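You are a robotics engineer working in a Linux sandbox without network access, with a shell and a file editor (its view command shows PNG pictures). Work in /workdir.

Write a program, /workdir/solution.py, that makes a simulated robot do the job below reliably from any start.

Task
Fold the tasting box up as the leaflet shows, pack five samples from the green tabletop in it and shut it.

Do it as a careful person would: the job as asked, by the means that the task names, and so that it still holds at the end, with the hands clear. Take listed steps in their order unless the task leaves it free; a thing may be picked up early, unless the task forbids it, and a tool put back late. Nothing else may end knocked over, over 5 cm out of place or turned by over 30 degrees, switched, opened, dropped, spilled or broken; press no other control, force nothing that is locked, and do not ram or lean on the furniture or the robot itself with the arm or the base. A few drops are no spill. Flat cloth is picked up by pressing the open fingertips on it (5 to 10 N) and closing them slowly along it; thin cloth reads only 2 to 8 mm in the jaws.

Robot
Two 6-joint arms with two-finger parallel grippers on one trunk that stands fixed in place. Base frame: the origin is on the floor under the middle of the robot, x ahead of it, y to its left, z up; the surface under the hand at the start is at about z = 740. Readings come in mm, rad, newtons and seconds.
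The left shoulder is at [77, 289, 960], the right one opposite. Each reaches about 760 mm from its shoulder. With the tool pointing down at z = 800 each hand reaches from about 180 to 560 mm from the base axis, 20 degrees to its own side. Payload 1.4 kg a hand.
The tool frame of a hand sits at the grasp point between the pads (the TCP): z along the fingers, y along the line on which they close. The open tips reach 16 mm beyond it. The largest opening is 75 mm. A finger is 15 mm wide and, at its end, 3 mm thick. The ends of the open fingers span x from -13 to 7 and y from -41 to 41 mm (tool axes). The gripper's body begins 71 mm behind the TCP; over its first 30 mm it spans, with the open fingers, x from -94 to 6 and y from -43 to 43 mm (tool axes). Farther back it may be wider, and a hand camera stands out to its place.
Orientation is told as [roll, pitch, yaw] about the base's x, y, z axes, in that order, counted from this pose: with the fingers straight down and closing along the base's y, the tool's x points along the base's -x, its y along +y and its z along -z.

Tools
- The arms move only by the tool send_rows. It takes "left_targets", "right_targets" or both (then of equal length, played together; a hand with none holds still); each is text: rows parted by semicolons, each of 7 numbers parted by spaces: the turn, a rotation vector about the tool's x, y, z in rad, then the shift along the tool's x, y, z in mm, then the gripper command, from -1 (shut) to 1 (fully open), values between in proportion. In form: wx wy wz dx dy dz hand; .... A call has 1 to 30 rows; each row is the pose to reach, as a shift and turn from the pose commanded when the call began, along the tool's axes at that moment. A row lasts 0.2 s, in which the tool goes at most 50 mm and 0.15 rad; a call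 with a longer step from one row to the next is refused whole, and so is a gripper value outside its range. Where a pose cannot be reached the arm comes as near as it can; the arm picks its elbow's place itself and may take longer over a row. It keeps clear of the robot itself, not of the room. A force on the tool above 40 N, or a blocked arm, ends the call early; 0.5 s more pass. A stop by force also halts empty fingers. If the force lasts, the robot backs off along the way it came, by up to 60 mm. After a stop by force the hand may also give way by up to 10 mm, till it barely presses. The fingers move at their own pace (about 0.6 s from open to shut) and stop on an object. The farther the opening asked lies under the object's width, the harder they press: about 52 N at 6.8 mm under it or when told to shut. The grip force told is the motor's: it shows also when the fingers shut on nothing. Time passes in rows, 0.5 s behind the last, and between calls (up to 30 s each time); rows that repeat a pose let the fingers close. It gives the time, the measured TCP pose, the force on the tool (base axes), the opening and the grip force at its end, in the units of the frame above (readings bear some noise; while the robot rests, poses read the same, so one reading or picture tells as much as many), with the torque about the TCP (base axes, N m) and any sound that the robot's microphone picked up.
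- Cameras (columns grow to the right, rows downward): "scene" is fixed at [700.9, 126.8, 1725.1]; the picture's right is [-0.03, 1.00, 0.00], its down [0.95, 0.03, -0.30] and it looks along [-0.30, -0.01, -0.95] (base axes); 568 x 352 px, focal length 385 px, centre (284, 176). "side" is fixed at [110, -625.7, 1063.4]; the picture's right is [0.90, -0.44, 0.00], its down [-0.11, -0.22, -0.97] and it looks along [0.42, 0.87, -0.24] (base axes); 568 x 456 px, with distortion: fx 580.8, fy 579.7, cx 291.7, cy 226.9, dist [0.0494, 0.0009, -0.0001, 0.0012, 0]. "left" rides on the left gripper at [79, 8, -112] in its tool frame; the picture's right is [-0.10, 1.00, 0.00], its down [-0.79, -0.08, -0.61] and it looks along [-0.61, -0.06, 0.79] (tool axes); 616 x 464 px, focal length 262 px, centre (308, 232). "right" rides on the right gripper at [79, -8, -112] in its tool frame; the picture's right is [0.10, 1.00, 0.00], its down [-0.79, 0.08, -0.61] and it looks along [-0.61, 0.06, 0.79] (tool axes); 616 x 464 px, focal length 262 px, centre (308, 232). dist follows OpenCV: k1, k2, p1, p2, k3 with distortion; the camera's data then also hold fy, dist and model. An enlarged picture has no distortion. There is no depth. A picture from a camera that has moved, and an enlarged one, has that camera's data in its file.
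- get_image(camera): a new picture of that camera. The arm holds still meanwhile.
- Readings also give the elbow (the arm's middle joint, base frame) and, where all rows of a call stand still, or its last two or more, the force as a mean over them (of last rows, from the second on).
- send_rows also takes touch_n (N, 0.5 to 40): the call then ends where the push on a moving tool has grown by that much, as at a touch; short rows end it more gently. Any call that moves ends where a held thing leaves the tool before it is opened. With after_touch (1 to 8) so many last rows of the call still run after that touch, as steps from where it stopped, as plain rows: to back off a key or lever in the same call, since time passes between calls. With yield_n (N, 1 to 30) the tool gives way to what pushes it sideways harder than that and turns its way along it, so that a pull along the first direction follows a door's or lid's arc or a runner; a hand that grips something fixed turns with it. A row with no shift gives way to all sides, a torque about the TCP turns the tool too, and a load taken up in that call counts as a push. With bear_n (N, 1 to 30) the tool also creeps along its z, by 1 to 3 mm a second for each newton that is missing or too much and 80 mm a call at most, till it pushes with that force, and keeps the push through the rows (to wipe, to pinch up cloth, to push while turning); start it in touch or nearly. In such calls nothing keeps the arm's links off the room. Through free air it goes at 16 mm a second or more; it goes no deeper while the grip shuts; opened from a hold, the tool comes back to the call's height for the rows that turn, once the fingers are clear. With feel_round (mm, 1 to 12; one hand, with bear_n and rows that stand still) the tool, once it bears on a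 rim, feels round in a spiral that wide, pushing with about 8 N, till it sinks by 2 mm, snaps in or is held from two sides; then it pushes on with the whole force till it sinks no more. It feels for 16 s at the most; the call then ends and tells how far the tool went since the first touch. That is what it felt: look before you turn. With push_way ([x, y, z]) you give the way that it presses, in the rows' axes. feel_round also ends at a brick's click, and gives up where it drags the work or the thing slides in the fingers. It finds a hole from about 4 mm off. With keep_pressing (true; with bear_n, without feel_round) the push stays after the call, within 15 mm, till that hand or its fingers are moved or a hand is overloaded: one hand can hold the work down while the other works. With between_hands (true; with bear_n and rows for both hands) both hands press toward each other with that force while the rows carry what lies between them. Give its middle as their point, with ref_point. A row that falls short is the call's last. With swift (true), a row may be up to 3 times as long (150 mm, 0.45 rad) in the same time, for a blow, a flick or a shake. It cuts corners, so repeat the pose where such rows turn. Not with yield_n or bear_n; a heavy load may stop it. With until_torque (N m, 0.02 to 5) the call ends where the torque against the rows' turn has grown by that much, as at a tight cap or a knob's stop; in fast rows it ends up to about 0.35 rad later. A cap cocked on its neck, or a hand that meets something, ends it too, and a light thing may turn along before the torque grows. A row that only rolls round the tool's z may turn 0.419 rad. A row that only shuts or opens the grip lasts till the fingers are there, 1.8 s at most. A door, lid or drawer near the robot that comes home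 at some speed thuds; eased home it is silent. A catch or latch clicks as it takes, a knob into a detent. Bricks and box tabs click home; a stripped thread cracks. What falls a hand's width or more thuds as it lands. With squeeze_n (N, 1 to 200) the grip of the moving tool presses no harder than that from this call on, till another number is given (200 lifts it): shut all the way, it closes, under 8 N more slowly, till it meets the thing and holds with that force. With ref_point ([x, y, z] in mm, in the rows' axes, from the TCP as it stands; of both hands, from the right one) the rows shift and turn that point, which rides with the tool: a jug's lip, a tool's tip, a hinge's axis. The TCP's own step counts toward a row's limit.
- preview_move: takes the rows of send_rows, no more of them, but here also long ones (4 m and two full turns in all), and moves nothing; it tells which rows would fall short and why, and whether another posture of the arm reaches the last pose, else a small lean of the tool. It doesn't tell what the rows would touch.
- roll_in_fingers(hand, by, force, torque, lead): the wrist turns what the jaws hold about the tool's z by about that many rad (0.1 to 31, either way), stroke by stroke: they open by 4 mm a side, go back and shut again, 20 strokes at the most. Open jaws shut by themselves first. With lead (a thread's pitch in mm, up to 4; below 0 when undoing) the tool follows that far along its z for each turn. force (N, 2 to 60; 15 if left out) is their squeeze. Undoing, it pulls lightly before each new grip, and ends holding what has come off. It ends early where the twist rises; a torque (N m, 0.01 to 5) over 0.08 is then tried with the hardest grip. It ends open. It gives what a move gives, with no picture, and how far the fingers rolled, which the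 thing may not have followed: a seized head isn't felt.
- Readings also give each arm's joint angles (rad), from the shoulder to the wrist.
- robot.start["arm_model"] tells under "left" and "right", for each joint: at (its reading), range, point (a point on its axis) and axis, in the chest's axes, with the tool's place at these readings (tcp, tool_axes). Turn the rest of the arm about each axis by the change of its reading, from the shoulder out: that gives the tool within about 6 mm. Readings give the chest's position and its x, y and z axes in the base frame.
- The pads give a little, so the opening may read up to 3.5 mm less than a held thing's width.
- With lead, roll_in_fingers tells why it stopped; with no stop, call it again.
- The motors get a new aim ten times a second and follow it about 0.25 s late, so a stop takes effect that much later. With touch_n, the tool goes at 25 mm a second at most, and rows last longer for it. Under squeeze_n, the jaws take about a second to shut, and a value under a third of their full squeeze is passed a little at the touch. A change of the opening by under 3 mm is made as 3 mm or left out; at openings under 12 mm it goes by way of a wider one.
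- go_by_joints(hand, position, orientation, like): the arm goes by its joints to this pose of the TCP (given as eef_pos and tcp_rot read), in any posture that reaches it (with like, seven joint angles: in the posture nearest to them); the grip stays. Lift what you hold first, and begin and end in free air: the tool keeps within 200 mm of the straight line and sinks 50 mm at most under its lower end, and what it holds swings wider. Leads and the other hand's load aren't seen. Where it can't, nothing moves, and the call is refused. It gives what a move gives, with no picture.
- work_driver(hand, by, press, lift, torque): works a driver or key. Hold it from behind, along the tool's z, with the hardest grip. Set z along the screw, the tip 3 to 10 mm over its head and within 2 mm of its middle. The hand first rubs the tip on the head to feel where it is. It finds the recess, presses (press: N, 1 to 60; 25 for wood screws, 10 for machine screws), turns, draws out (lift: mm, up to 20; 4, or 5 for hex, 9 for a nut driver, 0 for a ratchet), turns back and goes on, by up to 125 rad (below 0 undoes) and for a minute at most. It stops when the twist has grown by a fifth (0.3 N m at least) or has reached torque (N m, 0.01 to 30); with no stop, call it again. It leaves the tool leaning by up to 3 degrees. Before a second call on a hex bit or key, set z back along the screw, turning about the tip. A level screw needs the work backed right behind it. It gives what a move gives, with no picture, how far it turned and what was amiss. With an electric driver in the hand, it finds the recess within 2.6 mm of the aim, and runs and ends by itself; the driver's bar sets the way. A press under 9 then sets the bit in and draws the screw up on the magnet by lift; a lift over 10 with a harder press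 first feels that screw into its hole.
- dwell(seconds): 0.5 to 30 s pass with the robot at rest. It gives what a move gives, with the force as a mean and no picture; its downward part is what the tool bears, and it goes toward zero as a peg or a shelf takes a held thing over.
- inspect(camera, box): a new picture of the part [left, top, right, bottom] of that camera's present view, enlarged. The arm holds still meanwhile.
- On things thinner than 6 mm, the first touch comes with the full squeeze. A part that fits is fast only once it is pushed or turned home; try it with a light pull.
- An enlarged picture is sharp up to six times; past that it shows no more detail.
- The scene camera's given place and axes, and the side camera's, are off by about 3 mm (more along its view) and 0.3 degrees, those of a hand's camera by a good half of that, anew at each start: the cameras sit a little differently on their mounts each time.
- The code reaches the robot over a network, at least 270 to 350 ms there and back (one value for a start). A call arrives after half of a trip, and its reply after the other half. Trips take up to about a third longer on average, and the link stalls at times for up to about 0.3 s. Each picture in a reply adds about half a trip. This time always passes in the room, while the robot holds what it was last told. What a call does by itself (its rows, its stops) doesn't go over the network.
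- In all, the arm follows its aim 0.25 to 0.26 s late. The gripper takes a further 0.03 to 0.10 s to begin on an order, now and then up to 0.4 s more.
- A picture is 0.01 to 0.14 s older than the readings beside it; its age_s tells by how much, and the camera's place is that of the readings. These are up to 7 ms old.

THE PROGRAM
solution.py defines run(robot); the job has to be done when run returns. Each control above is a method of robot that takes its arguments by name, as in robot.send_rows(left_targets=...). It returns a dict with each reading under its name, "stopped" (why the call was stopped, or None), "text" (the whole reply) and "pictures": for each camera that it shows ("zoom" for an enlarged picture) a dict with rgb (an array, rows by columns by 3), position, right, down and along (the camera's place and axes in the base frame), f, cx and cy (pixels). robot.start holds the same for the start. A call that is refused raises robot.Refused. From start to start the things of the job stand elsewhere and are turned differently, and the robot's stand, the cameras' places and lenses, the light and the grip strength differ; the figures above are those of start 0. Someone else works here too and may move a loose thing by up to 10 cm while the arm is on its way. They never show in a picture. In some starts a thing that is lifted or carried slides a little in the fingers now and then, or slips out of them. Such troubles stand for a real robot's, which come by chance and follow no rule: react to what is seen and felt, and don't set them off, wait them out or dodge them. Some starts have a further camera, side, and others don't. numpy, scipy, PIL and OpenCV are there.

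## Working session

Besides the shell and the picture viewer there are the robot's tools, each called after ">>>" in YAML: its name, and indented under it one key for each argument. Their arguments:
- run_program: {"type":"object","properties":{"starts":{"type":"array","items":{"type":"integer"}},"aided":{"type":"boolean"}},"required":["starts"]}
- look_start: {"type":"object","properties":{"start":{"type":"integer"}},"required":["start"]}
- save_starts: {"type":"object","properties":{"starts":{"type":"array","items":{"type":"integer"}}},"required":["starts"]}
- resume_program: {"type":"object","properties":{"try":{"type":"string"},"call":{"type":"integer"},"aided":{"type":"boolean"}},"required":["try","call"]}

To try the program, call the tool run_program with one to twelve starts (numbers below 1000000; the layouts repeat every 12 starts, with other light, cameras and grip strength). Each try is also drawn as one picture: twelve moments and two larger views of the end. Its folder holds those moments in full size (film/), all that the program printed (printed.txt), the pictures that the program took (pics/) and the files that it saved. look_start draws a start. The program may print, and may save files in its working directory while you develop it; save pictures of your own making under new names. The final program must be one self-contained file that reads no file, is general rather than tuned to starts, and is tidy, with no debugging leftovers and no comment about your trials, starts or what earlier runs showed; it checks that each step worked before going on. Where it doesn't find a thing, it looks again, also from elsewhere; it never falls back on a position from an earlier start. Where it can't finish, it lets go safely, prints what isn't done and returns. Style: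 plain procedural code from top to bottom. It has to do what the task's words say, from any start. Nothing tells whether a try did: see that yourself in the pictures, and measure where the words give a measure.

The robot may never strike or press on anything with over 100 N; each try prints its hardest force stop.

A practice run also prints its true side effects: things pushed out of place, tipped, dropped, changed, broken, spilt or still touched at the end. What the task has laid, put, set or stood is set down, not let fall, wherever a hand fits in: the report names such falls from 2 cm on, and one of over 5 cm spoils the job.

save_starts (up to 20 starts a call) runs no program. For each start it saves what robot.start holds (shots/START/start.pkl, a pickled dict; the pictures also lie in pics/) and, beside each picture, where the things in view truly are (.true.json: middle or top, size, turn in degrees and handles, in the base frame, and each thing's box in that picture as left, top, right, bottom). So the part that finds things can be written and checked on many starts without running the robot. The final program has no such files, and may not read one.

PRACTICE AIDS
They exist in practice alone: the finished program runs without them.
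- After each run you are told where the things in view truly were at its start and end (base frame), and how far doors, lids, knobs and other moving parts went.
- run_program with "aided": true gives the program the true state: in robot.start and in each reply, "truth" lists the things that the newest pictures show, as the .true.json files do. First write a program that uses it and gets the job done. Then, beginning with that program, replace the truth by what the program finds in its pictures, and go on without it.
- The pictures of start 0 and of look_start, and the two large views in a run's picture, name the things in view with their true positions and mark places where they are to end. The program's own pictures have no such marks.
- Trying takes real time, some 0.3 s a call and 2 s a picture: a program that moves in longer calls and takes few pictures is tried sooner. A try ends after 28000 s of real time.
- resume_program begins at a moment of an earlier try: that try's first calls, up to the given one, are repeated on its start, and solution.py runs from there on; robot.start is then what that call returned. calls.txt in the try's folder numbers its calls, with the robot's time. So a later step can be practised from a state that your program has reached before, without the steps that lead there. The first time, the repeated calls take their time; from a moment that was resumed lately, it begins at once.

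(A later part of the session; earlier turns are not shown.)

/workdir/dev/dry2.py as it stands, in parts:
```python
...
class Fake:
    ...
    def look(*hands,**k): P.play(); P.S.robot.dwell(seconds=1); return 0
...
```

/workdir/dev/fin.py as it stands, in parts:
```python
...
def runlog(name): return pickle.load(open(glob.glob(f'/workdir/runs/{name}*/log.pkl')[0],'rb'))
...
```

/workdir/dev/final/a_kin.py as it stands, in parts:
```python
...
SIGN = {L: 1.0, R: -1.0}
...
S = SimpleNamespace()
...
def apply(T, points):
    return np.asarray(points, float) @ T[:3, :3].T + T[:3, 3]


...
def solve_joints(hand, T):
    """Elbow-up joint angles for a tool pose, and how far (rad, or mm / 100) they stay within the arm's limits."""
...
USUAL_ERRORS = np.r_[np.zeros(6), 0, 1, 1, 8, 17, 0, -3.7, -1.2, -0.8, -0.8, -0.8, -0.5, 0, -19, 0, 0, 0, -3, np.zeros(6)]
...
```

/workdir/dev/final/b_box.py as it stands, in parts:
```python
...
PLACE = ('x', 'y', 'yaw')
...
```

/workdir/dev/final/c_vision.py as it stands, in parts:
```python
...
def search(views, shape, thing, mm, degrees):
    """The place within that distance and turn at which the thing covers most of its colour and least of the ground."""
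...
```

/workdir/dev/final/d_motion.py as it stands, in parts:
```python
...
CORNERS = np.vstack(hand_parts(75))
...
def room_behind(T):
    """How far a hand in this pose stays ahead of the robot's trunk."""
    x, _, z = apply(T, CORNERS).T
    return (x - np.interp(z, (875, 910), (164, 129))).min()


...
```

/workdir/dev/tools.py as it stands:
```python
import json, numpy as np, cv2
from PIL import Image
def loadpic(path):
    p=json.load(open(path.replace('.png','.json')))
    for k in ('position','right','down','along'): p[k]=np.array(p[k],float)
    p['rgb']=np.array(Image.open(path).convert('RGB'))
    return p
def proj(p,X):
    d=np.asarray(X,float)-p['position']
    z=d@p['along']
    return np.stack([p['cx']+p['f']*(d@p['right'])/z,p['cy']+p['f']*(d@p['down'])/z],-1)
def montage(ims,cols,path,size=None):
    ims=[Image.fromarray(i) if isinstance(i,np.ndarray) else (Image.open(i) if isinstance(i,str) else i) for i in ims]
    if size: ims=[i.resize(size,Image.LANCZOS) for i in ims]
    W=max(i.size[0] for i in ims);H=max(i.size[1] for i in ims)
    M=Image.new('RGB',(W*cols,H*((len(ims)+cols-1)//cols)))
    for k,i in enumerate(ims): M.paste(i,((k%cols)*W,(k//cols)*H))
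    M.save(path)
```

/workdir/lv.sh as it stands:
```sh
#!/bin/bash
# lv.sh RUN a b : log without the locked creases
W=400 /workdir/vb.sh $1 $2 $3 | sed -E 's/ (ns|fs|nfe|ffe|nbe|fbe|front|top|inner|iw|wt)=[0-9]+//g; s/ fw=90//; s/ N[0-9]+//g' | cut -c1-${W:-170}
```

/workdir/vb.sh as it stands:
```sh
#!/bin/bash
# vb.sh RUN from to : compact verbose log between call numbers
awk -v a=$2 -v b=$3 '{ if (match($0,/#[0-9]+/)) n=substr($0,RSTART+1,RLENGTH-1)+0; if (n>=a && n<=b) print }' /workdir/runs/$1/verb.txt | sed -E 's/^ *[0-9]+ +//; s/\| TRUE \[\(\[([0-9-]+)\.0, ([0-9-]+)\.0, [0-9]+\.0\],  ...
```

>>> run_program:
  starts: [3,7,8,5]
  aided: true

```text
start 3: the program ran to its end; ended at 980 s after 408 calls; force stops 1, the hardest at 40 N; side effects: none; picture: runs/055_start3/film.png
truly, at the start (base frame, mm): tasting box middle [504.0, 191.0, 741.0], turned 16.0 degrees; sample middle [406.0, -59.0, 751.0], turned -86.0 degrees; tasting box inside top [504.0, 193.0, 743.0], turned 16.0 degrees; sample middle [486.0, -72.0, 751.0], turned -96.0 degrees; sample middle [719.0, 3.0, 751.0], turned -88.0 degrees; sample middle [596.0, -65.0, 751.0], turned -109.0 degrees; sample middle [535.0, -68.0, 751.0], turned -94.0 degrees; tasting box left back ear middle [359.0, 255.0, 741.0], turned to 0.0 degrees (shut 90.0, open 0.0); tasting box left side middle [387.0, 157.0, 741.0], turned to -0.0 degrees (shut 90.0, open 0.0); tasting box back wall middle [476.0, 289.0, 741.0], turned to 0.0 degrees (shut 90.0, open 0.0); tasting box left lid wing middle [342.0, 355.0, 741.0], turned to 0.0 degrees (shut 90.0, open 0.0); tasting box left front ear middle [415.0, 59.0, 741.0], turned to -0.0 degrees (shut 90.0, open 0.0); tasting box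 lid middle [450.0, 383.0, 741.0], turned to 0.0 degrees (shut 90.0, open 0.0); tasting box front wall middle [533.0, 93.0, 741.0], turned to -0.0 degrees (shut 90.0, open 0.0); tasting box wall top middle [540.0, 65.0, 741.0], turned to 0.0 degrees (shut 90.0, open 0.0); tasting box inner wall middle [548.0, 38.0, 741.0], turned to 0.0 degrees (shut 90.0, open 0.0)
truly, at the end (base frame, mm): tasting box middle [468.0, 91.0, 742.0], turned -2.0 degrees; sample middle [406.0, -60.0, 751.0], turned -87.0 degrees; tasting box inside top [468.0, 93.0, 743.0], turned -2.0 degrees; sample middle [486.0, -72.0, 751.0], turned -96.0 degrees; sample middle [719.0, 3.0, 751.0], turned -88.0 degrees; sample middle [596.0, -65.0, 751.0], turned -109.0 degrees; sample middle [535.0, -68.0, 751.0], turned -94.0 degrees; tasting box left back ear middle [396.0, 169.0, 774.0], turned to 87.3 degrees (shut 90.0, open 0.0); tasting box inner wall middle [464.0, -20.0, 806.0], turned to 1.4 degrees (shut 90.0, open 0.0); tasting box left side middle [365.0, 95.0, 766.0], turned to 75.0 degrees (shut 90.0, open 0.0); tasting box wall top middle [464.0, -24.0, 778.0], turned to 54.8 degrees (shut 90.0, open 0.0); tasting box right front ear middle [540.0, 9.0, 773.0], turned to 77.9 degrees (shut 90.0, open 0.0); tasting box left front ear middle [391.0, 17.0, 774.0], turned to 81.9 degrees (shut 90.0, open 0.0); tasting box back wall middle [472.0, 193.0, 742.0], turned to -0.0 degrees (shut 90.0, open 0.0); tasting box front wall middle [465.0, -5.0, 758.0], turned to 40.6 degrees (shut 90.0, open 0.0); tasting box left lid wing middle [364.0, 298.0, 742.0], turned to 0.0 degrees (shut 90.0, open 0.0)
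truly, parts that move: tasting box left back ear turns from 90 (shut) to 0 (open) degrees: 0 at the start, -0.2 to 148.1 on the way, 87.3 at the end; tasting box left side turns from 90 (shut) to 0 (open) degrees: -0 at the start, -0 to 127.2 on the way, 75 at the end; tasting box back wall turns from 90 (shut) to 0 (open) degrees: 0 at the start, -1.3 to 0.6 on the way, -0 at the end; tasting box left lid wing turns from 90 (shut) to 0 (open) degrees: 0 at the start, 0 to 0.1 on the way, 0 at the end; tasting box left front ear turns from 90 (shut) to 0 (open) degrees: -0 at the start, -1 to 146.7 on the way, 81.9 at the end; tasting box lid turns from 90 (shut) to 0 (open) degrees: 0 at the start, -0.2 to 0 on the way, 0 at the end; tasting box front wall turns from 90 (shut) to 0 (open) degrees: -0 at the start, -2 to 90.6 on the way, 40.6 at the end; tasting box wall top turns from 90 (shut) to 0 (open) degrees: 0 at the start, -0.2 to 97.5 on the way, 54.8 at the end
raising the sides: stopped in row 7 (left hand): the force on the tool passed its limit at 40 N (the readings are from after the stop); the commanded pose is now the measured one; looking again
folding the front wall: stopped in row 5 (right hand): the arm was blocked; the commanded pose is now the measured one; looking again
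STUCK in fold_front folding the front wall rs#68 tei#210 ff#259

start 7: the program ran to its end; ended at 883 s after 345 calls; force stops 1, the hardest at 40 N; side effects: none; picture: runs/055_start7/film.png
truly, at the start (base frame, mm): tasting box middle [348.0, 45.0, 741.0], turned -21.0 degrees; sample middle [540.0, -226.0, 751.0], turned -100.0 degrees; tasting box inside top [349.0, 47.0, 743.0], turned -21.0 degrees; sample middle [423.0, -194.0, 751.0], turned -61.0 degrees; sample middle [256.0, -227.0, 751.0], turned -97.0 degrees; sample middle [516.0, -102.0, 751.0], turned -88.0 degrees; sample middle [323.0, -228.0, 751.0], turned -91.0 degrees; tasting box left front ear middle [198.0, -8.0, 741.0], turned to -0.0 degrees (shut 90.0, open 0.0); tasting box front wall middle [312.0, -51.0, 741.0], turned to -0.0 degrees (shut 90.0, open 0.0); tasting box left side middle [234.0, 88.0, 741.0], turned to -0.0 degrees (shut 90.0, open 0.0); tasting box wall top middle [302.0, -78.0, 741.0], turned to 0.0 degrees (shut 90.0, open 0.0); tasting box inner wall middle [292.0, -104.0, 741.0], turned to 0.0 degrees (shut 90.0, open 0.0); salver middle [350.0, -398.0, 750.0], turned -90.0 degrees; tasting box left back ear middle [270.0, 183.0, 741.0], turned to 0.0 degrees (shut 90.0, open 0.0); tasting box right front ear middle [426.0, -94.0, 741.0], turned to -0.0 degrees (shut 90.0, open 0.0); tasting box back wall middle [384.0, 141.0, 741.0], turned to 0.0 degrees (shut 90.0, open 0.0)
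truly, at the end (base frame, mm): tasting box middle [425.0, 125.0, 741.0], turned 61.0 degrees; sample middle [540.0, -226.0, 751.0], turned -100.0 degrees; tasting box inside top [423.0, 126.0, 743.0], turned 61.0 degrees; sample middle [423.0, -194.0, 751.0], turned -61.0 degrees; sample middle [256.0, -227.0, 751.0], turned -97.0 degrees; sample middle [516.0, -102.0, 751.0], turned -88.0 degrees; sample middle [323.0, -228.0, 751.0], turned -91.0 degrees; tasting box wall top middle [489.0, 89.0, 793.0], turned to 79.5 degrees (shut 90.0, open 0.0); tasting box left front ear middle [456.0, 30.0, 768.0], turned to 89.6 degrees (shut 90.0, open 0.0); tasting box inner wall middle [486.0, 91.0, 769.0], turned to 99.5 degrees (shut 90.0, open 0.0); tasting box front wall middle [492.0, 88.0, 767.0], turned to 89.5 degrees (shut 90.0, open 0.0); tasting box left side middle [378.0, 40.0, 767.0], turned to 88.8 degrees (shut 90.0, open 0.0); tasting box right front ear middle [522.0, 149.0, 768.0], turned to 89.6 degrees (shut 90.0, open 0.0); tasting box left back ear middle [327.0, 101.0, 768.0], turned to 87.9 degrees (shut 90.0, open 0.0); tasting box right side middle [472.0, 210.0, 767.0], turned to 88.8 degrees (shut 90.0, open 0.0); box leaflet middle [670.0, 65.0, 873.0], turned -88.0 degrees
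truly, parts that move: tasting box left front ear turns from 90 (shut) to 0 (open) degrees: -0 at the start, -0.6 to 146.6 on the way, 89.6 at the end; tasting box front wall turns from 90 (shut) to 0 (open) degrees: -0 at the start, -2.3 to 90.4 on the way, 89.5 at the end; tasting box left side turns from 90 (shut) to 0 (open) degrees: -0 at the start, -0 to 125.6 on the way, 88.8 at the end; tasting box wall top turns from 90 (shut) to 0 (open) degrees: 0 at the start, -0.2 to 98.3 on the way, 79.5 at the end; tasting box inner wall turns from 90 (shut) to 0 (open) degrees: 0 at the start, -0.1 to 110.4 on the way, 99.5 at the end; tasting box left back ear turns from 90 (shut) to 0 (open) degrees: 0 at the start, -1.8 to 147.9 on the way, 87.9 at the end; tasting box right front ear turns from 90 (shut) to 0 (open) degrees: -0 at the start, -2.9 to 140 on the way, 89.6 at the end; tasting box back wall turns from 90 (shut) to 0 (open) degrees: 0 at the start, -1.3 to 42.9 on the way, 38.5 at the end
raising the sides: stopped in row 4 (left hand): the force on the tool passed its limit at 40 N (the readings are from after the stop); the commanded pose is now the measured one; looking again
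folding the front wall: stopped in row 4 (right hand): the arm was blocked; the commanded pose is now the measured one; looking again
folding the front wall: stopped in row 5 (right hand): the arm was blocked; the commanded pose is now the measured one; looking again
folding the front wall: stopped in row 4 (right hand): the arm was blocked; the commanded pose is now the measured one; looking again
STUCK in fold_wings_and_flap no room for the box on the table rs#67 tei#190 ff#239 rbw#301 fwaf#329

start 8: the program ran to its end; ended at 576 s after 257 calls; force stops 0; side effects: none; picture: runs/055_start8/film.png
truly, at the start (base frame, mm): tasting box middle [470.0, 35.0, 742.0], turned -5.0 degrees; sample middle [316.0, -150.0, 751.0], turned -101.0 degrees; tasting box inside top [470.0, 36.0, 743.0], turned -5.0 degrees; sample middle [394.0, -260.0, 751.0], turned -84.0 degrees; sample middle [510.0, -228.0, 751.0], turned -93.0 degrees; sample middle [577.0, -328.0, 751.0], turned -118.0 degrees; sample middle [462.0, -241.0, 751.0], turned -93.0 degrees; tasting box left side middle [348.0, 45.0, 742.0], turned to 0.0 degrees (shut 90.0, open 0.0); tasting box left front ear middle [340.0, -57.0, 741.0], turned to 0.0 degrees (shut 90.0, open 0.0); tasting box left back ear middle [357.0, 146.0, 742.0], turned to 0.0 degrees (shut 90.0, open 0.0); tasting box inner wall middle [456.0, -124.0, 741.0], turned to 0.0 degrees (shut 90.0, open 0.0); salver middle [400.0, -448.0, 750.0], turned -90.0 degrees; tasting box front wall middle [461.0, -67.0, 741.0], turned to 0.0 degrees (shut 90.0, open 0.0); tasting box wall top middle [459.0, -96.0, 741.0], turned to 0.0 degrees (shut 90.0, open 0.0); tasting box back wall middle [479.0, 136.0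, 742.0], turned to -0.0 degrees (shut 90.0, open 0.0); tasting box left lid wing middle [376.0, 246.0, 742.0], turned to 0.0 degrees (shut 90.0, open 0.0)
truly, at the end (base frame, mm): tasting box middle [377.0, 162.0, 742.0], turned 0.0 degrees; sample middle [316.0, -150.0, 751.0], turned -101.0 degrees; tasting box inside top [377.0, 164.0, 743.0], turned 0.0 degrees; sample middle [394.0, -260.0, 751.0], turned -84.0 degrees; sample middle [510.0, -228.0, 751.0], turned -93.0 degrees; sample middle [577.0, -328.0, 751.0], turned -118.0 degrees; sample middle [462.0, -241.0, 751.0], turned -93.0 degrees; tasting box right side middle [478.0, 163.0, 767.0], turned to 80.1 degrees (shut 90.0, open 0.0); tasting box right back ear middle [478.0, 265.0, 767.0], turned to -0.9 degrees (shut 90.0, open 0.0); tasting box right front ear middle [479.0, 60.0, 767.0], turned to -0.7 degrees (shut 90.0, open 0.0); tasting box back wall middle [376.0, 264.0, 742.0], turned to 0.1 degrees (shut 90.0, open 0.0); tasting box front wall middle [378.0, 60.0, 742.0], turned to 0.1 degrees (shut 90.0, open 0.0); tasting box wall top middle [378.0, 31.0, 742.0], turned to 0.0 degrees (shut 90.0, open 0.0); tasting box inner wall middle [378.0, 3.0, 742.0], turned to -0.0 degrees (shut 90.0, open 0.0); tasting box right lid wing middle [487.0, 365.0, 741.0], turned to 0.7 degrees (shut 90.0, open 0.0); tasting box left side middle [260.0, 161.0, 757.0], turned to 36.2 degrees (shut 90.0, open 0.0)
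truly, parts that move: tasting box left side turns from 90 (shut) to 0 (open) degrees: 0 at the start, 0 to 73.6 on the way, 36.2 at the end; tasting box left front ear turns from 90 (shut) to 0 (open) degrees: 0 at the start, 0 to 0.8 on the way, 0.6 at the end; tasting box left back ear turns from 90 (shut) to 0 (open) degrees: 0 at the start, 0 to 1.3 on the way, 0.9 at the end; tasting box inner wall turns from 90 (shut) to 0 (open) degrees: 0 at the start, 0 to 0.1 on the way, -0 at the end; tasting box front wall turns from 90 (shut) to 0 (open) degrees: 0 at the start, 0 to 0.4 on the way, 0.1 at the end; tasting box wall top turns from 90 (shut) to 0 (open) degrees: 0 at the start, 0 to 0.2 on the way, 0 at the end; tasting box back wall turns from 90 (shut) to 0 (open) degrees: -0 at the start, -0.3 to 0.3 on the way, 0.1 at the end; tasting box left lid wing turns from 90 (shut) to 0 (open) degrees: 0 at the start, 0 to 0.1 on the way, 0 at the end
raising the sides: stopped in row 5 (left hand): the held thing left the tool; the commanded pose is now the measured one; looking again
raising the sides: a pose was out of reach; looking again
raising the sides: a pose was out of reach; looking again
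raising the sides: a pose was out of reach; looking again
STUCK in raise_sides raising the sides rs#67

start 5: the program ran to its end; ended at 683 s after 272 calls; force stops 3, the hardest at 40 N; side effects: none; picture: runs/055_start5/film.png
truly, at the start (base frame, mm): tasting box middle [530.0, 31.0, 741.0], turned 20.0 degrees; sample middle [467.0, -202.0, 751.0], turned -81.0 degrees; tasting box inside top [530.0, 32.0, 743.0], turned 20.0 degrees; sample middle [710.0, -226.0, 751.0], turned -119.0 degrees; sample middle [535.0, -242.0, 751.0], turned -89.0 degrees; sample middle [395.0, -220.0, 751.0], turned -100.0 degrees; sample middle [606.0, -278.0, 751.0], turned -116.0 degrees; tasting box left back ear middle [381.0, 86.0, 741.0], turned to 0.0 degrees (shut 90.0, open 0.0); tasting box left side middle [415.0, -10.0, 741.0], turned to -0.0 degrees (shut 90.0, open 0.0); tasting box left lid wing middle [357.0, 184.0, 741.0], turned to 0.0 degrees (shut 90.0, open 0.0); tasting box left front ear middle [450.0, -107.0, 741.0], turned to -0.0 degrees (shut 90.0, open 0.0); tasting box back wall middle [496.0, 127.0, 741.0], turned to 0.0 degrees (shut 90.0, open 0.0); tasting box lid middle [463.0, 219.0, 741.0], turned to 0.0 degrees (shut 90.0, open 0.0); salver middle [500.0, -448.0, 750.0], turned -90.0 degrees; tasting box inner wall middle [584.0, -119.0, 741.0], turned to 0.0 degrees (shut 90.0, open 0.0); tasting box wall top middle [574.0, -93.0, 741.0], turned to 0.0 degrees (shut 90.0, open 0.0)
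truly, at the end (base frame, mm): tasting box middle [434.0, 162.0, 742.0], turned 0.0 degrees; sample middle [467.0, -202.0, 751.0], turned -81.0 degrees; tasting box inside top [434.0, 164.0, 743.0], turned 0.0 degrees; sample middle [710.0, -226.0, 751.0], turned -119.0 degrees; sample middle [535.0, -242.0, 751.0], turned -89.0 degrees; sample middle [395.0, -220.0, 751.0], turned -100.0 degrees; sample middle [606.0, -278.0, 751.0], turned -116.0 degrees; tasting box right back ear middle [507.0, 239.0, 772.0], turned to 83.5 degrees (shut 90.0, open 0.0); tasting box right side middle [535.0, 163.0, 767.0], turned to 80.1 degrees (shut 90.0, open 0.0); tasting box back wall middle [433.0, 265.0, 742.0], turned to 0.3 degrees (shut 90.0, open 0.0); tasting box left back ear middle [361.0, 236.0, 772.0], turned to 87.2 degrees (shut 90.0, open 0.0); tasting box lid middle [433.0, 362.0, 741.0], turned to -0.8 degrees (shut 90.0, open 0.0); tasting box inner wall middle [436.0, 3.0, 742.0], turned to 0.0 degrees (shut 90.0, open 0.0); tasting box right lid wing middle [544.0, 366.0, 741.0], turned to 0.0 degrees (shut 90.0, open 0.0); tasting box left front ear middle [363.0, 84.0, 772.0], turned to 81.7 degrees (shut 90.0, open 0.0); tasting box left side middle [333.0, 162.0, 767.0], turned to 80.1 degrees (shut 90.0, open 0.0)
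truly, parts that move: tasting box left back ear turns from 90 (shut) to 0 (open) degrees: 0 at the start, -1.3 to 148.4 on the way, 87.2 at the end; tasting box left side turns from 90 (shut) to 0 (open) degrees: -0 at the start, -0 to 134.8 on the way, 80.1 at the end; tasting box left lid wing turns from 90 (shut) to 0 (open) degrees: 0 at the start, 0 to 0 on the way, 0 at the end; tasting box left front ear turns from 90 (shut) to 0 (open) degrees: -0 at the start, -1.3 to 146.4 on the way, 81.7 at the end; tasting box back wall turns from 90 (shut) to 0 (open) degrees: 0 at the start, -1 to 0.9 on the way, 0.3 at the end; tasting box lid turns from 90 (shut) to 0 (open) degrees: 0 at the start, -1.1 to 0 on the way, -0.8 at the end; tasting box inner wall turns from 90 (shut) to 0 (open) degrees: 0 at the start, 0 to 1.1 on the way, 0 at the end; tasting box wall top turns from 90 (shut) to 0 (open) degrees: 0 at the start, -0.1 to 0.4 on the way, -0.1 at the end
raising the sides: stopped in row 6 (left hand): the force on the tool passed its limit at 40 N (the readings are from after the stop); the commanded pose is now the measured one; looking again
raising the sides: stopped in row 1 (left hand): the force on the tool passed its limit at 40 N (the readings are from after the stop); the commanded pose is now the measured one; looking again
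raising the sides: stopped in row 6 (left hand): the force on the tool passed its limit at 40 N (the readings are from after the stop); the commanded pose is now the measured one; looking again
turning the ears in: a pose was out of reach; looking again
turning the ears in: the left hand cannot reach there; looking again
turning the ears in: the left hand cannot reach there; looking again
turning the ears in: the left hand cannot reach there; looking again
STUCK in turn_ears_in turning the ears in rs#68 tei#212
```

```bash
cd /workdir; cat > rk.py <<'E'
# compact history of the side raising: one line per stroke
import sys,re
for run in sys.argv[1:]:
    out=[];cur=''
    for l in open(f'/workdir/runs/{run}/verb.txt'):
        if 'turn_ears_in' in l: break
        m=re.search(r'#(\d+) look.*?moved \d+: (.*?) x=(\d+) y=(-?\d+) yaw=(-?\d+)',l)
        t=' '.join(re.findall(r'[nf]s=\d+',l.split('|')[1])) if '|' in l else ''
        if m: out.append(cur); cur=f'#{m[1]} {m[2]} ({m[3]},{m[4]},{m[5]}) true {t}:'
        elif 'STOP' in l or 'out of reach' in l: cur+=' HALT('+(re.search(r'(force|left the tool|would meet[^;]*|blocked|row \d+: [^;]*)',l) or ['?'])[0]+')'
        elif 'rock_side' in l or 'crease_side' in l: cur+=' '+('r' if 'rock' in l else 'C')+re.search(r' w([\d.]+)',l)[1].split('.')[0]+'/'+'/'.join(x[3:] for x in t.split())
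        elif 'place' in l: cur+=' PLACE'
    print(run); print('\n'.join(o for o in out+[cur] if o))
E
python3 rk.py 055_start8 055_start5 | cut -c1-190
```

```text
055_start8
 PLACE
#77 fs=3 (395,156,-9) true : r74/ r68/ r66/17 r49/7
#84 fs=8 (393,156,-9) true fs=7: r74/7 r68/8 r67/24 r55/27 r47/31 r47/40
#93 fs=12 (382,158,-10) true fs=15: r74/15 r67/15 r58/31 r47/38 r46/46 r45/55
#102 fs=21 (376,158,-10) true fs=22: r74/22 r66/23 r54/39
#108 fs=25 (366,161,-11) true fs=25: r75/25 r66/25 r56/42 r43/49 r43/58 r36/71
#117 fs=34 (361,160,-11) true fs=32: r74/32 r65/33 r51/53 r37/62 r30/77 HALT(left the tool)
#125 fs=65 (333,158,-12) true fs=65:
#129 fs=66 (333,158,-12) true fs=65: C74/65 C30/135
#135 fs=81 (332,158,-13) true fs=80: PLACE
#138 fs=82 (332,158,-13) true fs=80:
#142 fs=81 (374,160,-0) true fs=80:
#145 ns=1 fs=84 (374,160,-0) true fs=80: r75/ HALT(row 1: the arm would meet the robot's body)
#149 ns=2 fs=83 (396,160,-1) true : PLACE
#153 ns=5 fs=80 (396,160,-1) true fs=79:
#157 ns=1 fs=81 (379,160,-1) true fs=80:
#160 ns=1 fs=83 (379,160,-1) true fs=80: r75/80 r65/80 r64/15/80 r45/80
#167 fs=83 (375,159,-1) true fs=80: r75/80 HALT(row 1: the arm would meet the robot's body)
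#171 ns=2 fs=82 (395,160,-1) true : PLACE
#175 ns=2 fs=79 (395,160,-1) true fs=79:
#179 ns=2 fs=81 (374,159,-1) true fs=80:
#182 ns=2 fs=83 (374,159,-1) true fs=80: r75/80 HALT(row 1: the arm would meet the robot's body)
#186 ns=2 fs=82 (388,155,-2) true : PLACE
#190 ns=1 fs=79 (388,155,-2) true fs=79:
#194 ns=1 fs=80 (380,157,-1) true fs=80:
#197 ns=1 fs=84 (380,157,-1) true fs=80: r75/80 r65/1/80 r64/15/80 r41/3/80
#204 ns=3 fs=84 (373,155,-1) true ns=3 fs=80: r74/3/80 r64/4/80 r63/17/80 r61/28/80 r48/10/80
#212 ns=11 fs=82 (376,156,-1) true ns=10 fs=80: r75/10/80 r65/12/80 r63/30/80 r58/41/80 r47/41/79 r46/50/79
#221 ns=23 fs=82 (383,156,-1) true ns=21 fs=79: r74/21/79 r64/22/79 r59/38/79 r50/47/79 r44/53/79 r44/62/79
#230 ns=32 fs=82 (389,157,-0) true ns=29 fs=79: PLACE
#233 ns=26 fs=79 (389,157,-0) true fs=79 ns=29:
#237 ns=28 fs=82 (383,158,-0) true fs=80 ns=29:
#240 ns=30 fs=83 (383,158,-0) true ns=29 fs=80: r75/29/80 r63/30/80 r56/47/80 r41/55/80 r40/65/80 r38/74/80
#249 ns=37 fs=82 (390,160,1) true ns=36 fs=80: PLACE
#252 ns=35 fs=80 (391,160,1) true fs=80 ns=36:
#256 ns=35 fs=81 (381,159,0) true fs=80 ns=36:
055_start5
 PLACE
#78 fs=1 (410,156,15) true : r75/ r67/ r66/17 r62/18
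#85 fs=9 (411,156,15) true fs=8: r75/8 r68/9 r66/26 HALT(force)
#91 fs=8 (408,156,15) true fs=12:
#95 fs=12 (409,156,15) true fs=12: r75/12 r67/13 r65/30 r57/38 r47/40 r47/49
#104 fs=19 (403,153,14) true fs=20: r74/20 r65/20 r52/36 r45/44 r44/53 r44/62
#113 fs=27 (399,149,13) true fs=27: r75/27 r65/28 r56/46 r41/54 r41/63 r36/74
#122 fs=37 (394,146,13) true fs=36: r75/36 r52/54 r25/99
#128 fs=50 (393,144,12) true fs=49: C75/49 HALT(force)
#132 fs=50 (371,141,10) true fs=49:
#136 fs=50 (371,141,10) true fs=49: C75/49 C26/117
#142 fs=70 (366,138,10) true fs=68: C75/68 C30/135
#148 fs=81 (368,137,10) true fs=80: PLACE
#151 fs=81 (368,137,10) true fs=80:
#155 fs=79 (443,186,1) true fs=80:
#158 fs=83 (443,186,1) true fs=80: r75/ r64/80 r63/16/80 r61/28/80 r48/13/80
#166 ns=11 fs=83 (444,186,1) true ns=13 fs=80: r75/13/80 r63/13/80 r61/32/80 r56/43/80 r46/46/79
#174 ns=22 fs=82 (448,188,1) true ns=20 fs=79: r74/20/79 r63/20/79 r59/36/79 r51/46/79 r45/52/79
#182 ns=25 fs=82 (452,189,1) true ns=24 fs=79: r74/24/79 r63/24/79 r58/40/79 r52/51/79 r43/55/79
#190 ns=29 fs=82 (457,190,1) true ns=26 fs=79: r75/26/79 r63/26/79 r59/42/79 HALT(force)
#196 ns=54 fs=81 (461,188,1) true ns=50 fs=78:
#200 ns=53 fs=82 (461,188,1) true ns=50 fs=78: C72/50/78 C27/121/78
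#206 ns=72 fs=81 (466,189,2) true ns=71 fs=78: C74/71/78 C29/135/78
#212 ns=81 fs=81 (466,190,2) true ns=80 fs=78:
```

```bash
cd /workdir; grep -h "would meet" runs/055_*/verb.txt | cut -c1-230; cat > /tmp/s2.py <<'E'
exec(open('/workdir/dev/fin.py').read())
S.arm={h:SimpleNamespace(errors=USUAL_ERRORS) for h in SIGN}
for run,h,ns in (('055_start8','left',(146,147,161,162,168,169,183,184)),('055_start5','left',(129,130))):
    for e in runlog(run)['log']:
        if e['n'] in ns:
            r=e['r']; cmd,aim,slip,push=e['arm'][h]; qc,mc=solve_joints(h,cmd); P=apply(cmd,CORNERS); i=P[:,0].argmin()
            print(e['n'],'cmd',cmd[:3,3].round(),cmd[:3,2].round(2),'q',qc.round(2),'room %.0f'%room_behind(cmd),P[i].round(),'read',np.round(r[h+'_eef_pos']),r[h+'_wrist_force'],'X' if any('reach' in k for k in r) else '')
E
python3 /tmp/s2.py; ./lv.sh 055_start5 240 272 | cut -c1-200 | head -20
```

```text
 352 #147 send_rows  {'left hand out of reach, approached as far as the arm can': "row 1 (row 1: the arm would meet the robot's body; short by 7.0 mm and 0.052 rad)"}
 396 #169 send_rows  {'left hand out of reach, approached as far as the arm can': "row 1 (row 1: the arm would meet the robot's body; short by 3.0 mm and 0.017 rad)"}
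 423 #184 send_rows  {'left hand out of reach, approached as far as the arm can': "row 1 (row 1: the arm would meet the robot's body; short by 8.0 mm and 0.052 rad)"}
146 cmd [230. 171. 748.] [ 0.05 -0.05 -1.  ] q [ 0.79  0.32  2.55  0.19  1.57 -0.76] room -0 [164. 179. 810.] read [240. 165. 756.] [1.0, -0.2, 6.3] 
147 cmd [224. 179. 737.] [-0.05 -0.05 -1.  ] q [ 0.74  0.39  2.52  0.23  1.5  -0.81] room -0 [164. 186. 789.] read [242. 165. 755.] [-2.4, -0.4, 14.5] X
161 cmd [235. 170. 748.] [ 0.05 -0.05 -1.  ] q [ 0.78  0.33  2.54  0.2   1.57 -0.77] room 5 [169. 179. 809.] read [246. 164. 755.] [1.2, 0.4, 7.7] 
162 cmd [224. 179. 736.] [-0.05 -0.05 -1.  ] q [ 0.74  0.39  2.52  0.23  1.5  -0.82] room 0 [164. 186. 788.] read [250. 165. 754.] [-5.8, -3.8, 22.4] 
168 cmd [231. 171. 748.] [ 0.05 -0.05 -1.  ] q [ 0.79  0.32  2.55  0.19  1.57 -0.77] room 1 [165. 179. 810.] read [240. 164. 756.] [1.2, 1.0, 7.5] 
169 cmd [224. 179. 737.] [-0.05 -0.05 -1.  ] q [ 0.74  0.39  2.52  0.23  1.5  -0.82] room -0 [164. 187. 789.] read [244. 165. 755.] [-2.4, -0.8, 11.8] X
183 cmd [230. 169. 748.] [ 0.05 -0.05 -1.  ] q [ 0.8   0.32  2.55  0.2   1.57 -0.75] room 0 [164. 177. 810.] read [240. 162. 756.] [0.7, -0.3, 7.6] 
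184 cmd [224. 177. 737.] [-0.05 -0.05 -1.  ] q [ 0.74  0.39  2.52  0.23  1.5  -0.81] room 0 [164. 184. 789.] read [241. 162. 756.] [-1.0, 0.3, 13.2] X
129 cmd [468. 169. 707.] [-0.06 -0.04 -1.  ] q [ 0.37  1.08  1.31  0.8   1.51 -0.96] room 245 [409. 162. 761.] read [476. 173. 756.] [2.1, -0.7, 17.8] 
130 cmd [399. 175. 717.] [ 0.21  0.07 -0.98] q [ 0.52  0.75  1.98  0.26  1.74 -0.83] room 161 [325. 162. 767.] read [475. 173. 757.] [0.8, -0.6, 2.8] 
#240 turn_ear l[104 113 82] e[0 -1 0] F[-12 0 0] w56.1 |430,157,1
#242 look l moved 1: fbe=-1 x=430 y=161 yaw=1 |430,157,1
#243 pinch l[100 114 31] e[3 0 4] F[10 -2 1] w2.1 |432,158,0 fw=-2
#244 turn_ear l[73 42 31] e[3 1 4] F[10 -1 0] w2.1 |432,158,0
#246 work_on_ears l[61 77 77] e[6 0 -1] F[-2 1 -2] w30 r[77 -167 3] e[-3 2 0] F[3 0 2] w0 |432,159,0
#247 send_rows {'right hand out of reach, approached as far as the arm can': "row 4 (row 4: the arm can't take that pose from this posture; short by 6 mm and 0.035 rad)"}
#248 let_go r[81 -164 59] e[-4 -2 -3] F[7 3 -2] w21.9 |432,159,0
#249 let_go l[60 78 121] e[5 1 -2] F[-1 0 -3] w52.2 |432,159,0
#250 look moved 2: x=432 y=163 yaw=0 |432,159,0
place x=425 y=160 yaw=0 room 129
#251 work_on_ears r[79 -165 58] e[-5 -2 -4] F[9 2 -2] w21.9 |432,159,0
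#253 settle r[-77 -171 11] e[-2 -3 -3] F[1 -1 4] w0 |432,159,0
#254 settle r[-74 -167 14] e[1 1 0] F[-2 -4 0] w0 |432,159,0
#255 work_on_ears r[-75 -169 2] e[0 -1 -1] F[-4 -3 15] w0 |432,159,0
#256 let_go r[-78 -187 119] e[8 8 9] F[-1 1 -3] w21.9 |433,160,0
#257 let_go l[55 76 125] e[2 0 2] F[8 -1 0] w74.1 |433,160,0
#258 look moved 2: ffe=-1 x=433 y=164 yaw=0 |433,160,0
place ffe=-1 x=425 y=160 yaw=0 room 129
#259 work_on_ears r[-86 -194 113] e[2 2 3] F[-1 0 -4] w21.9 |433,160,0
#260 settle r[-75 -170 13] e[0 -2 -1] F[1 0 3] w0 |433,160,0
```

```bash
cd /workdir && ls dev/final && wc -l dev/final/*.py && ls -d runs/* 2>/dev/null | tail -8; ls
```

```text
a_kin.py
b_box.py
c_vision.py
d_motion.py
e_look.py
f_fold.py
g_lid.py
h_pack.py
i_run.py
  182 dev/final/a_kin.py
   94 dev/final/b_box.py
  199 dev/final/c_vision.py
  210 dev/final/d_motion.py
  250 dev/final/e_look.py
  471 dev/final/f_fold.py
  168 dev/final/g_lid.py
  264 dev/final/h_pack.py
   46 dev/final/i_run.py
 1884 total
runs/052_start0
runs/053_start0
runs/054_start0
runs/055_start3
runs/055_start5
runs/055_start7
runs/055_start8
runs/closing_ok.py
__pycache__
b.sh
d12.sh
dev
f.sh
lv.sh
mm.sh
pics
rk.py
runs
shots
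solution.py
start0
vb.sh
```

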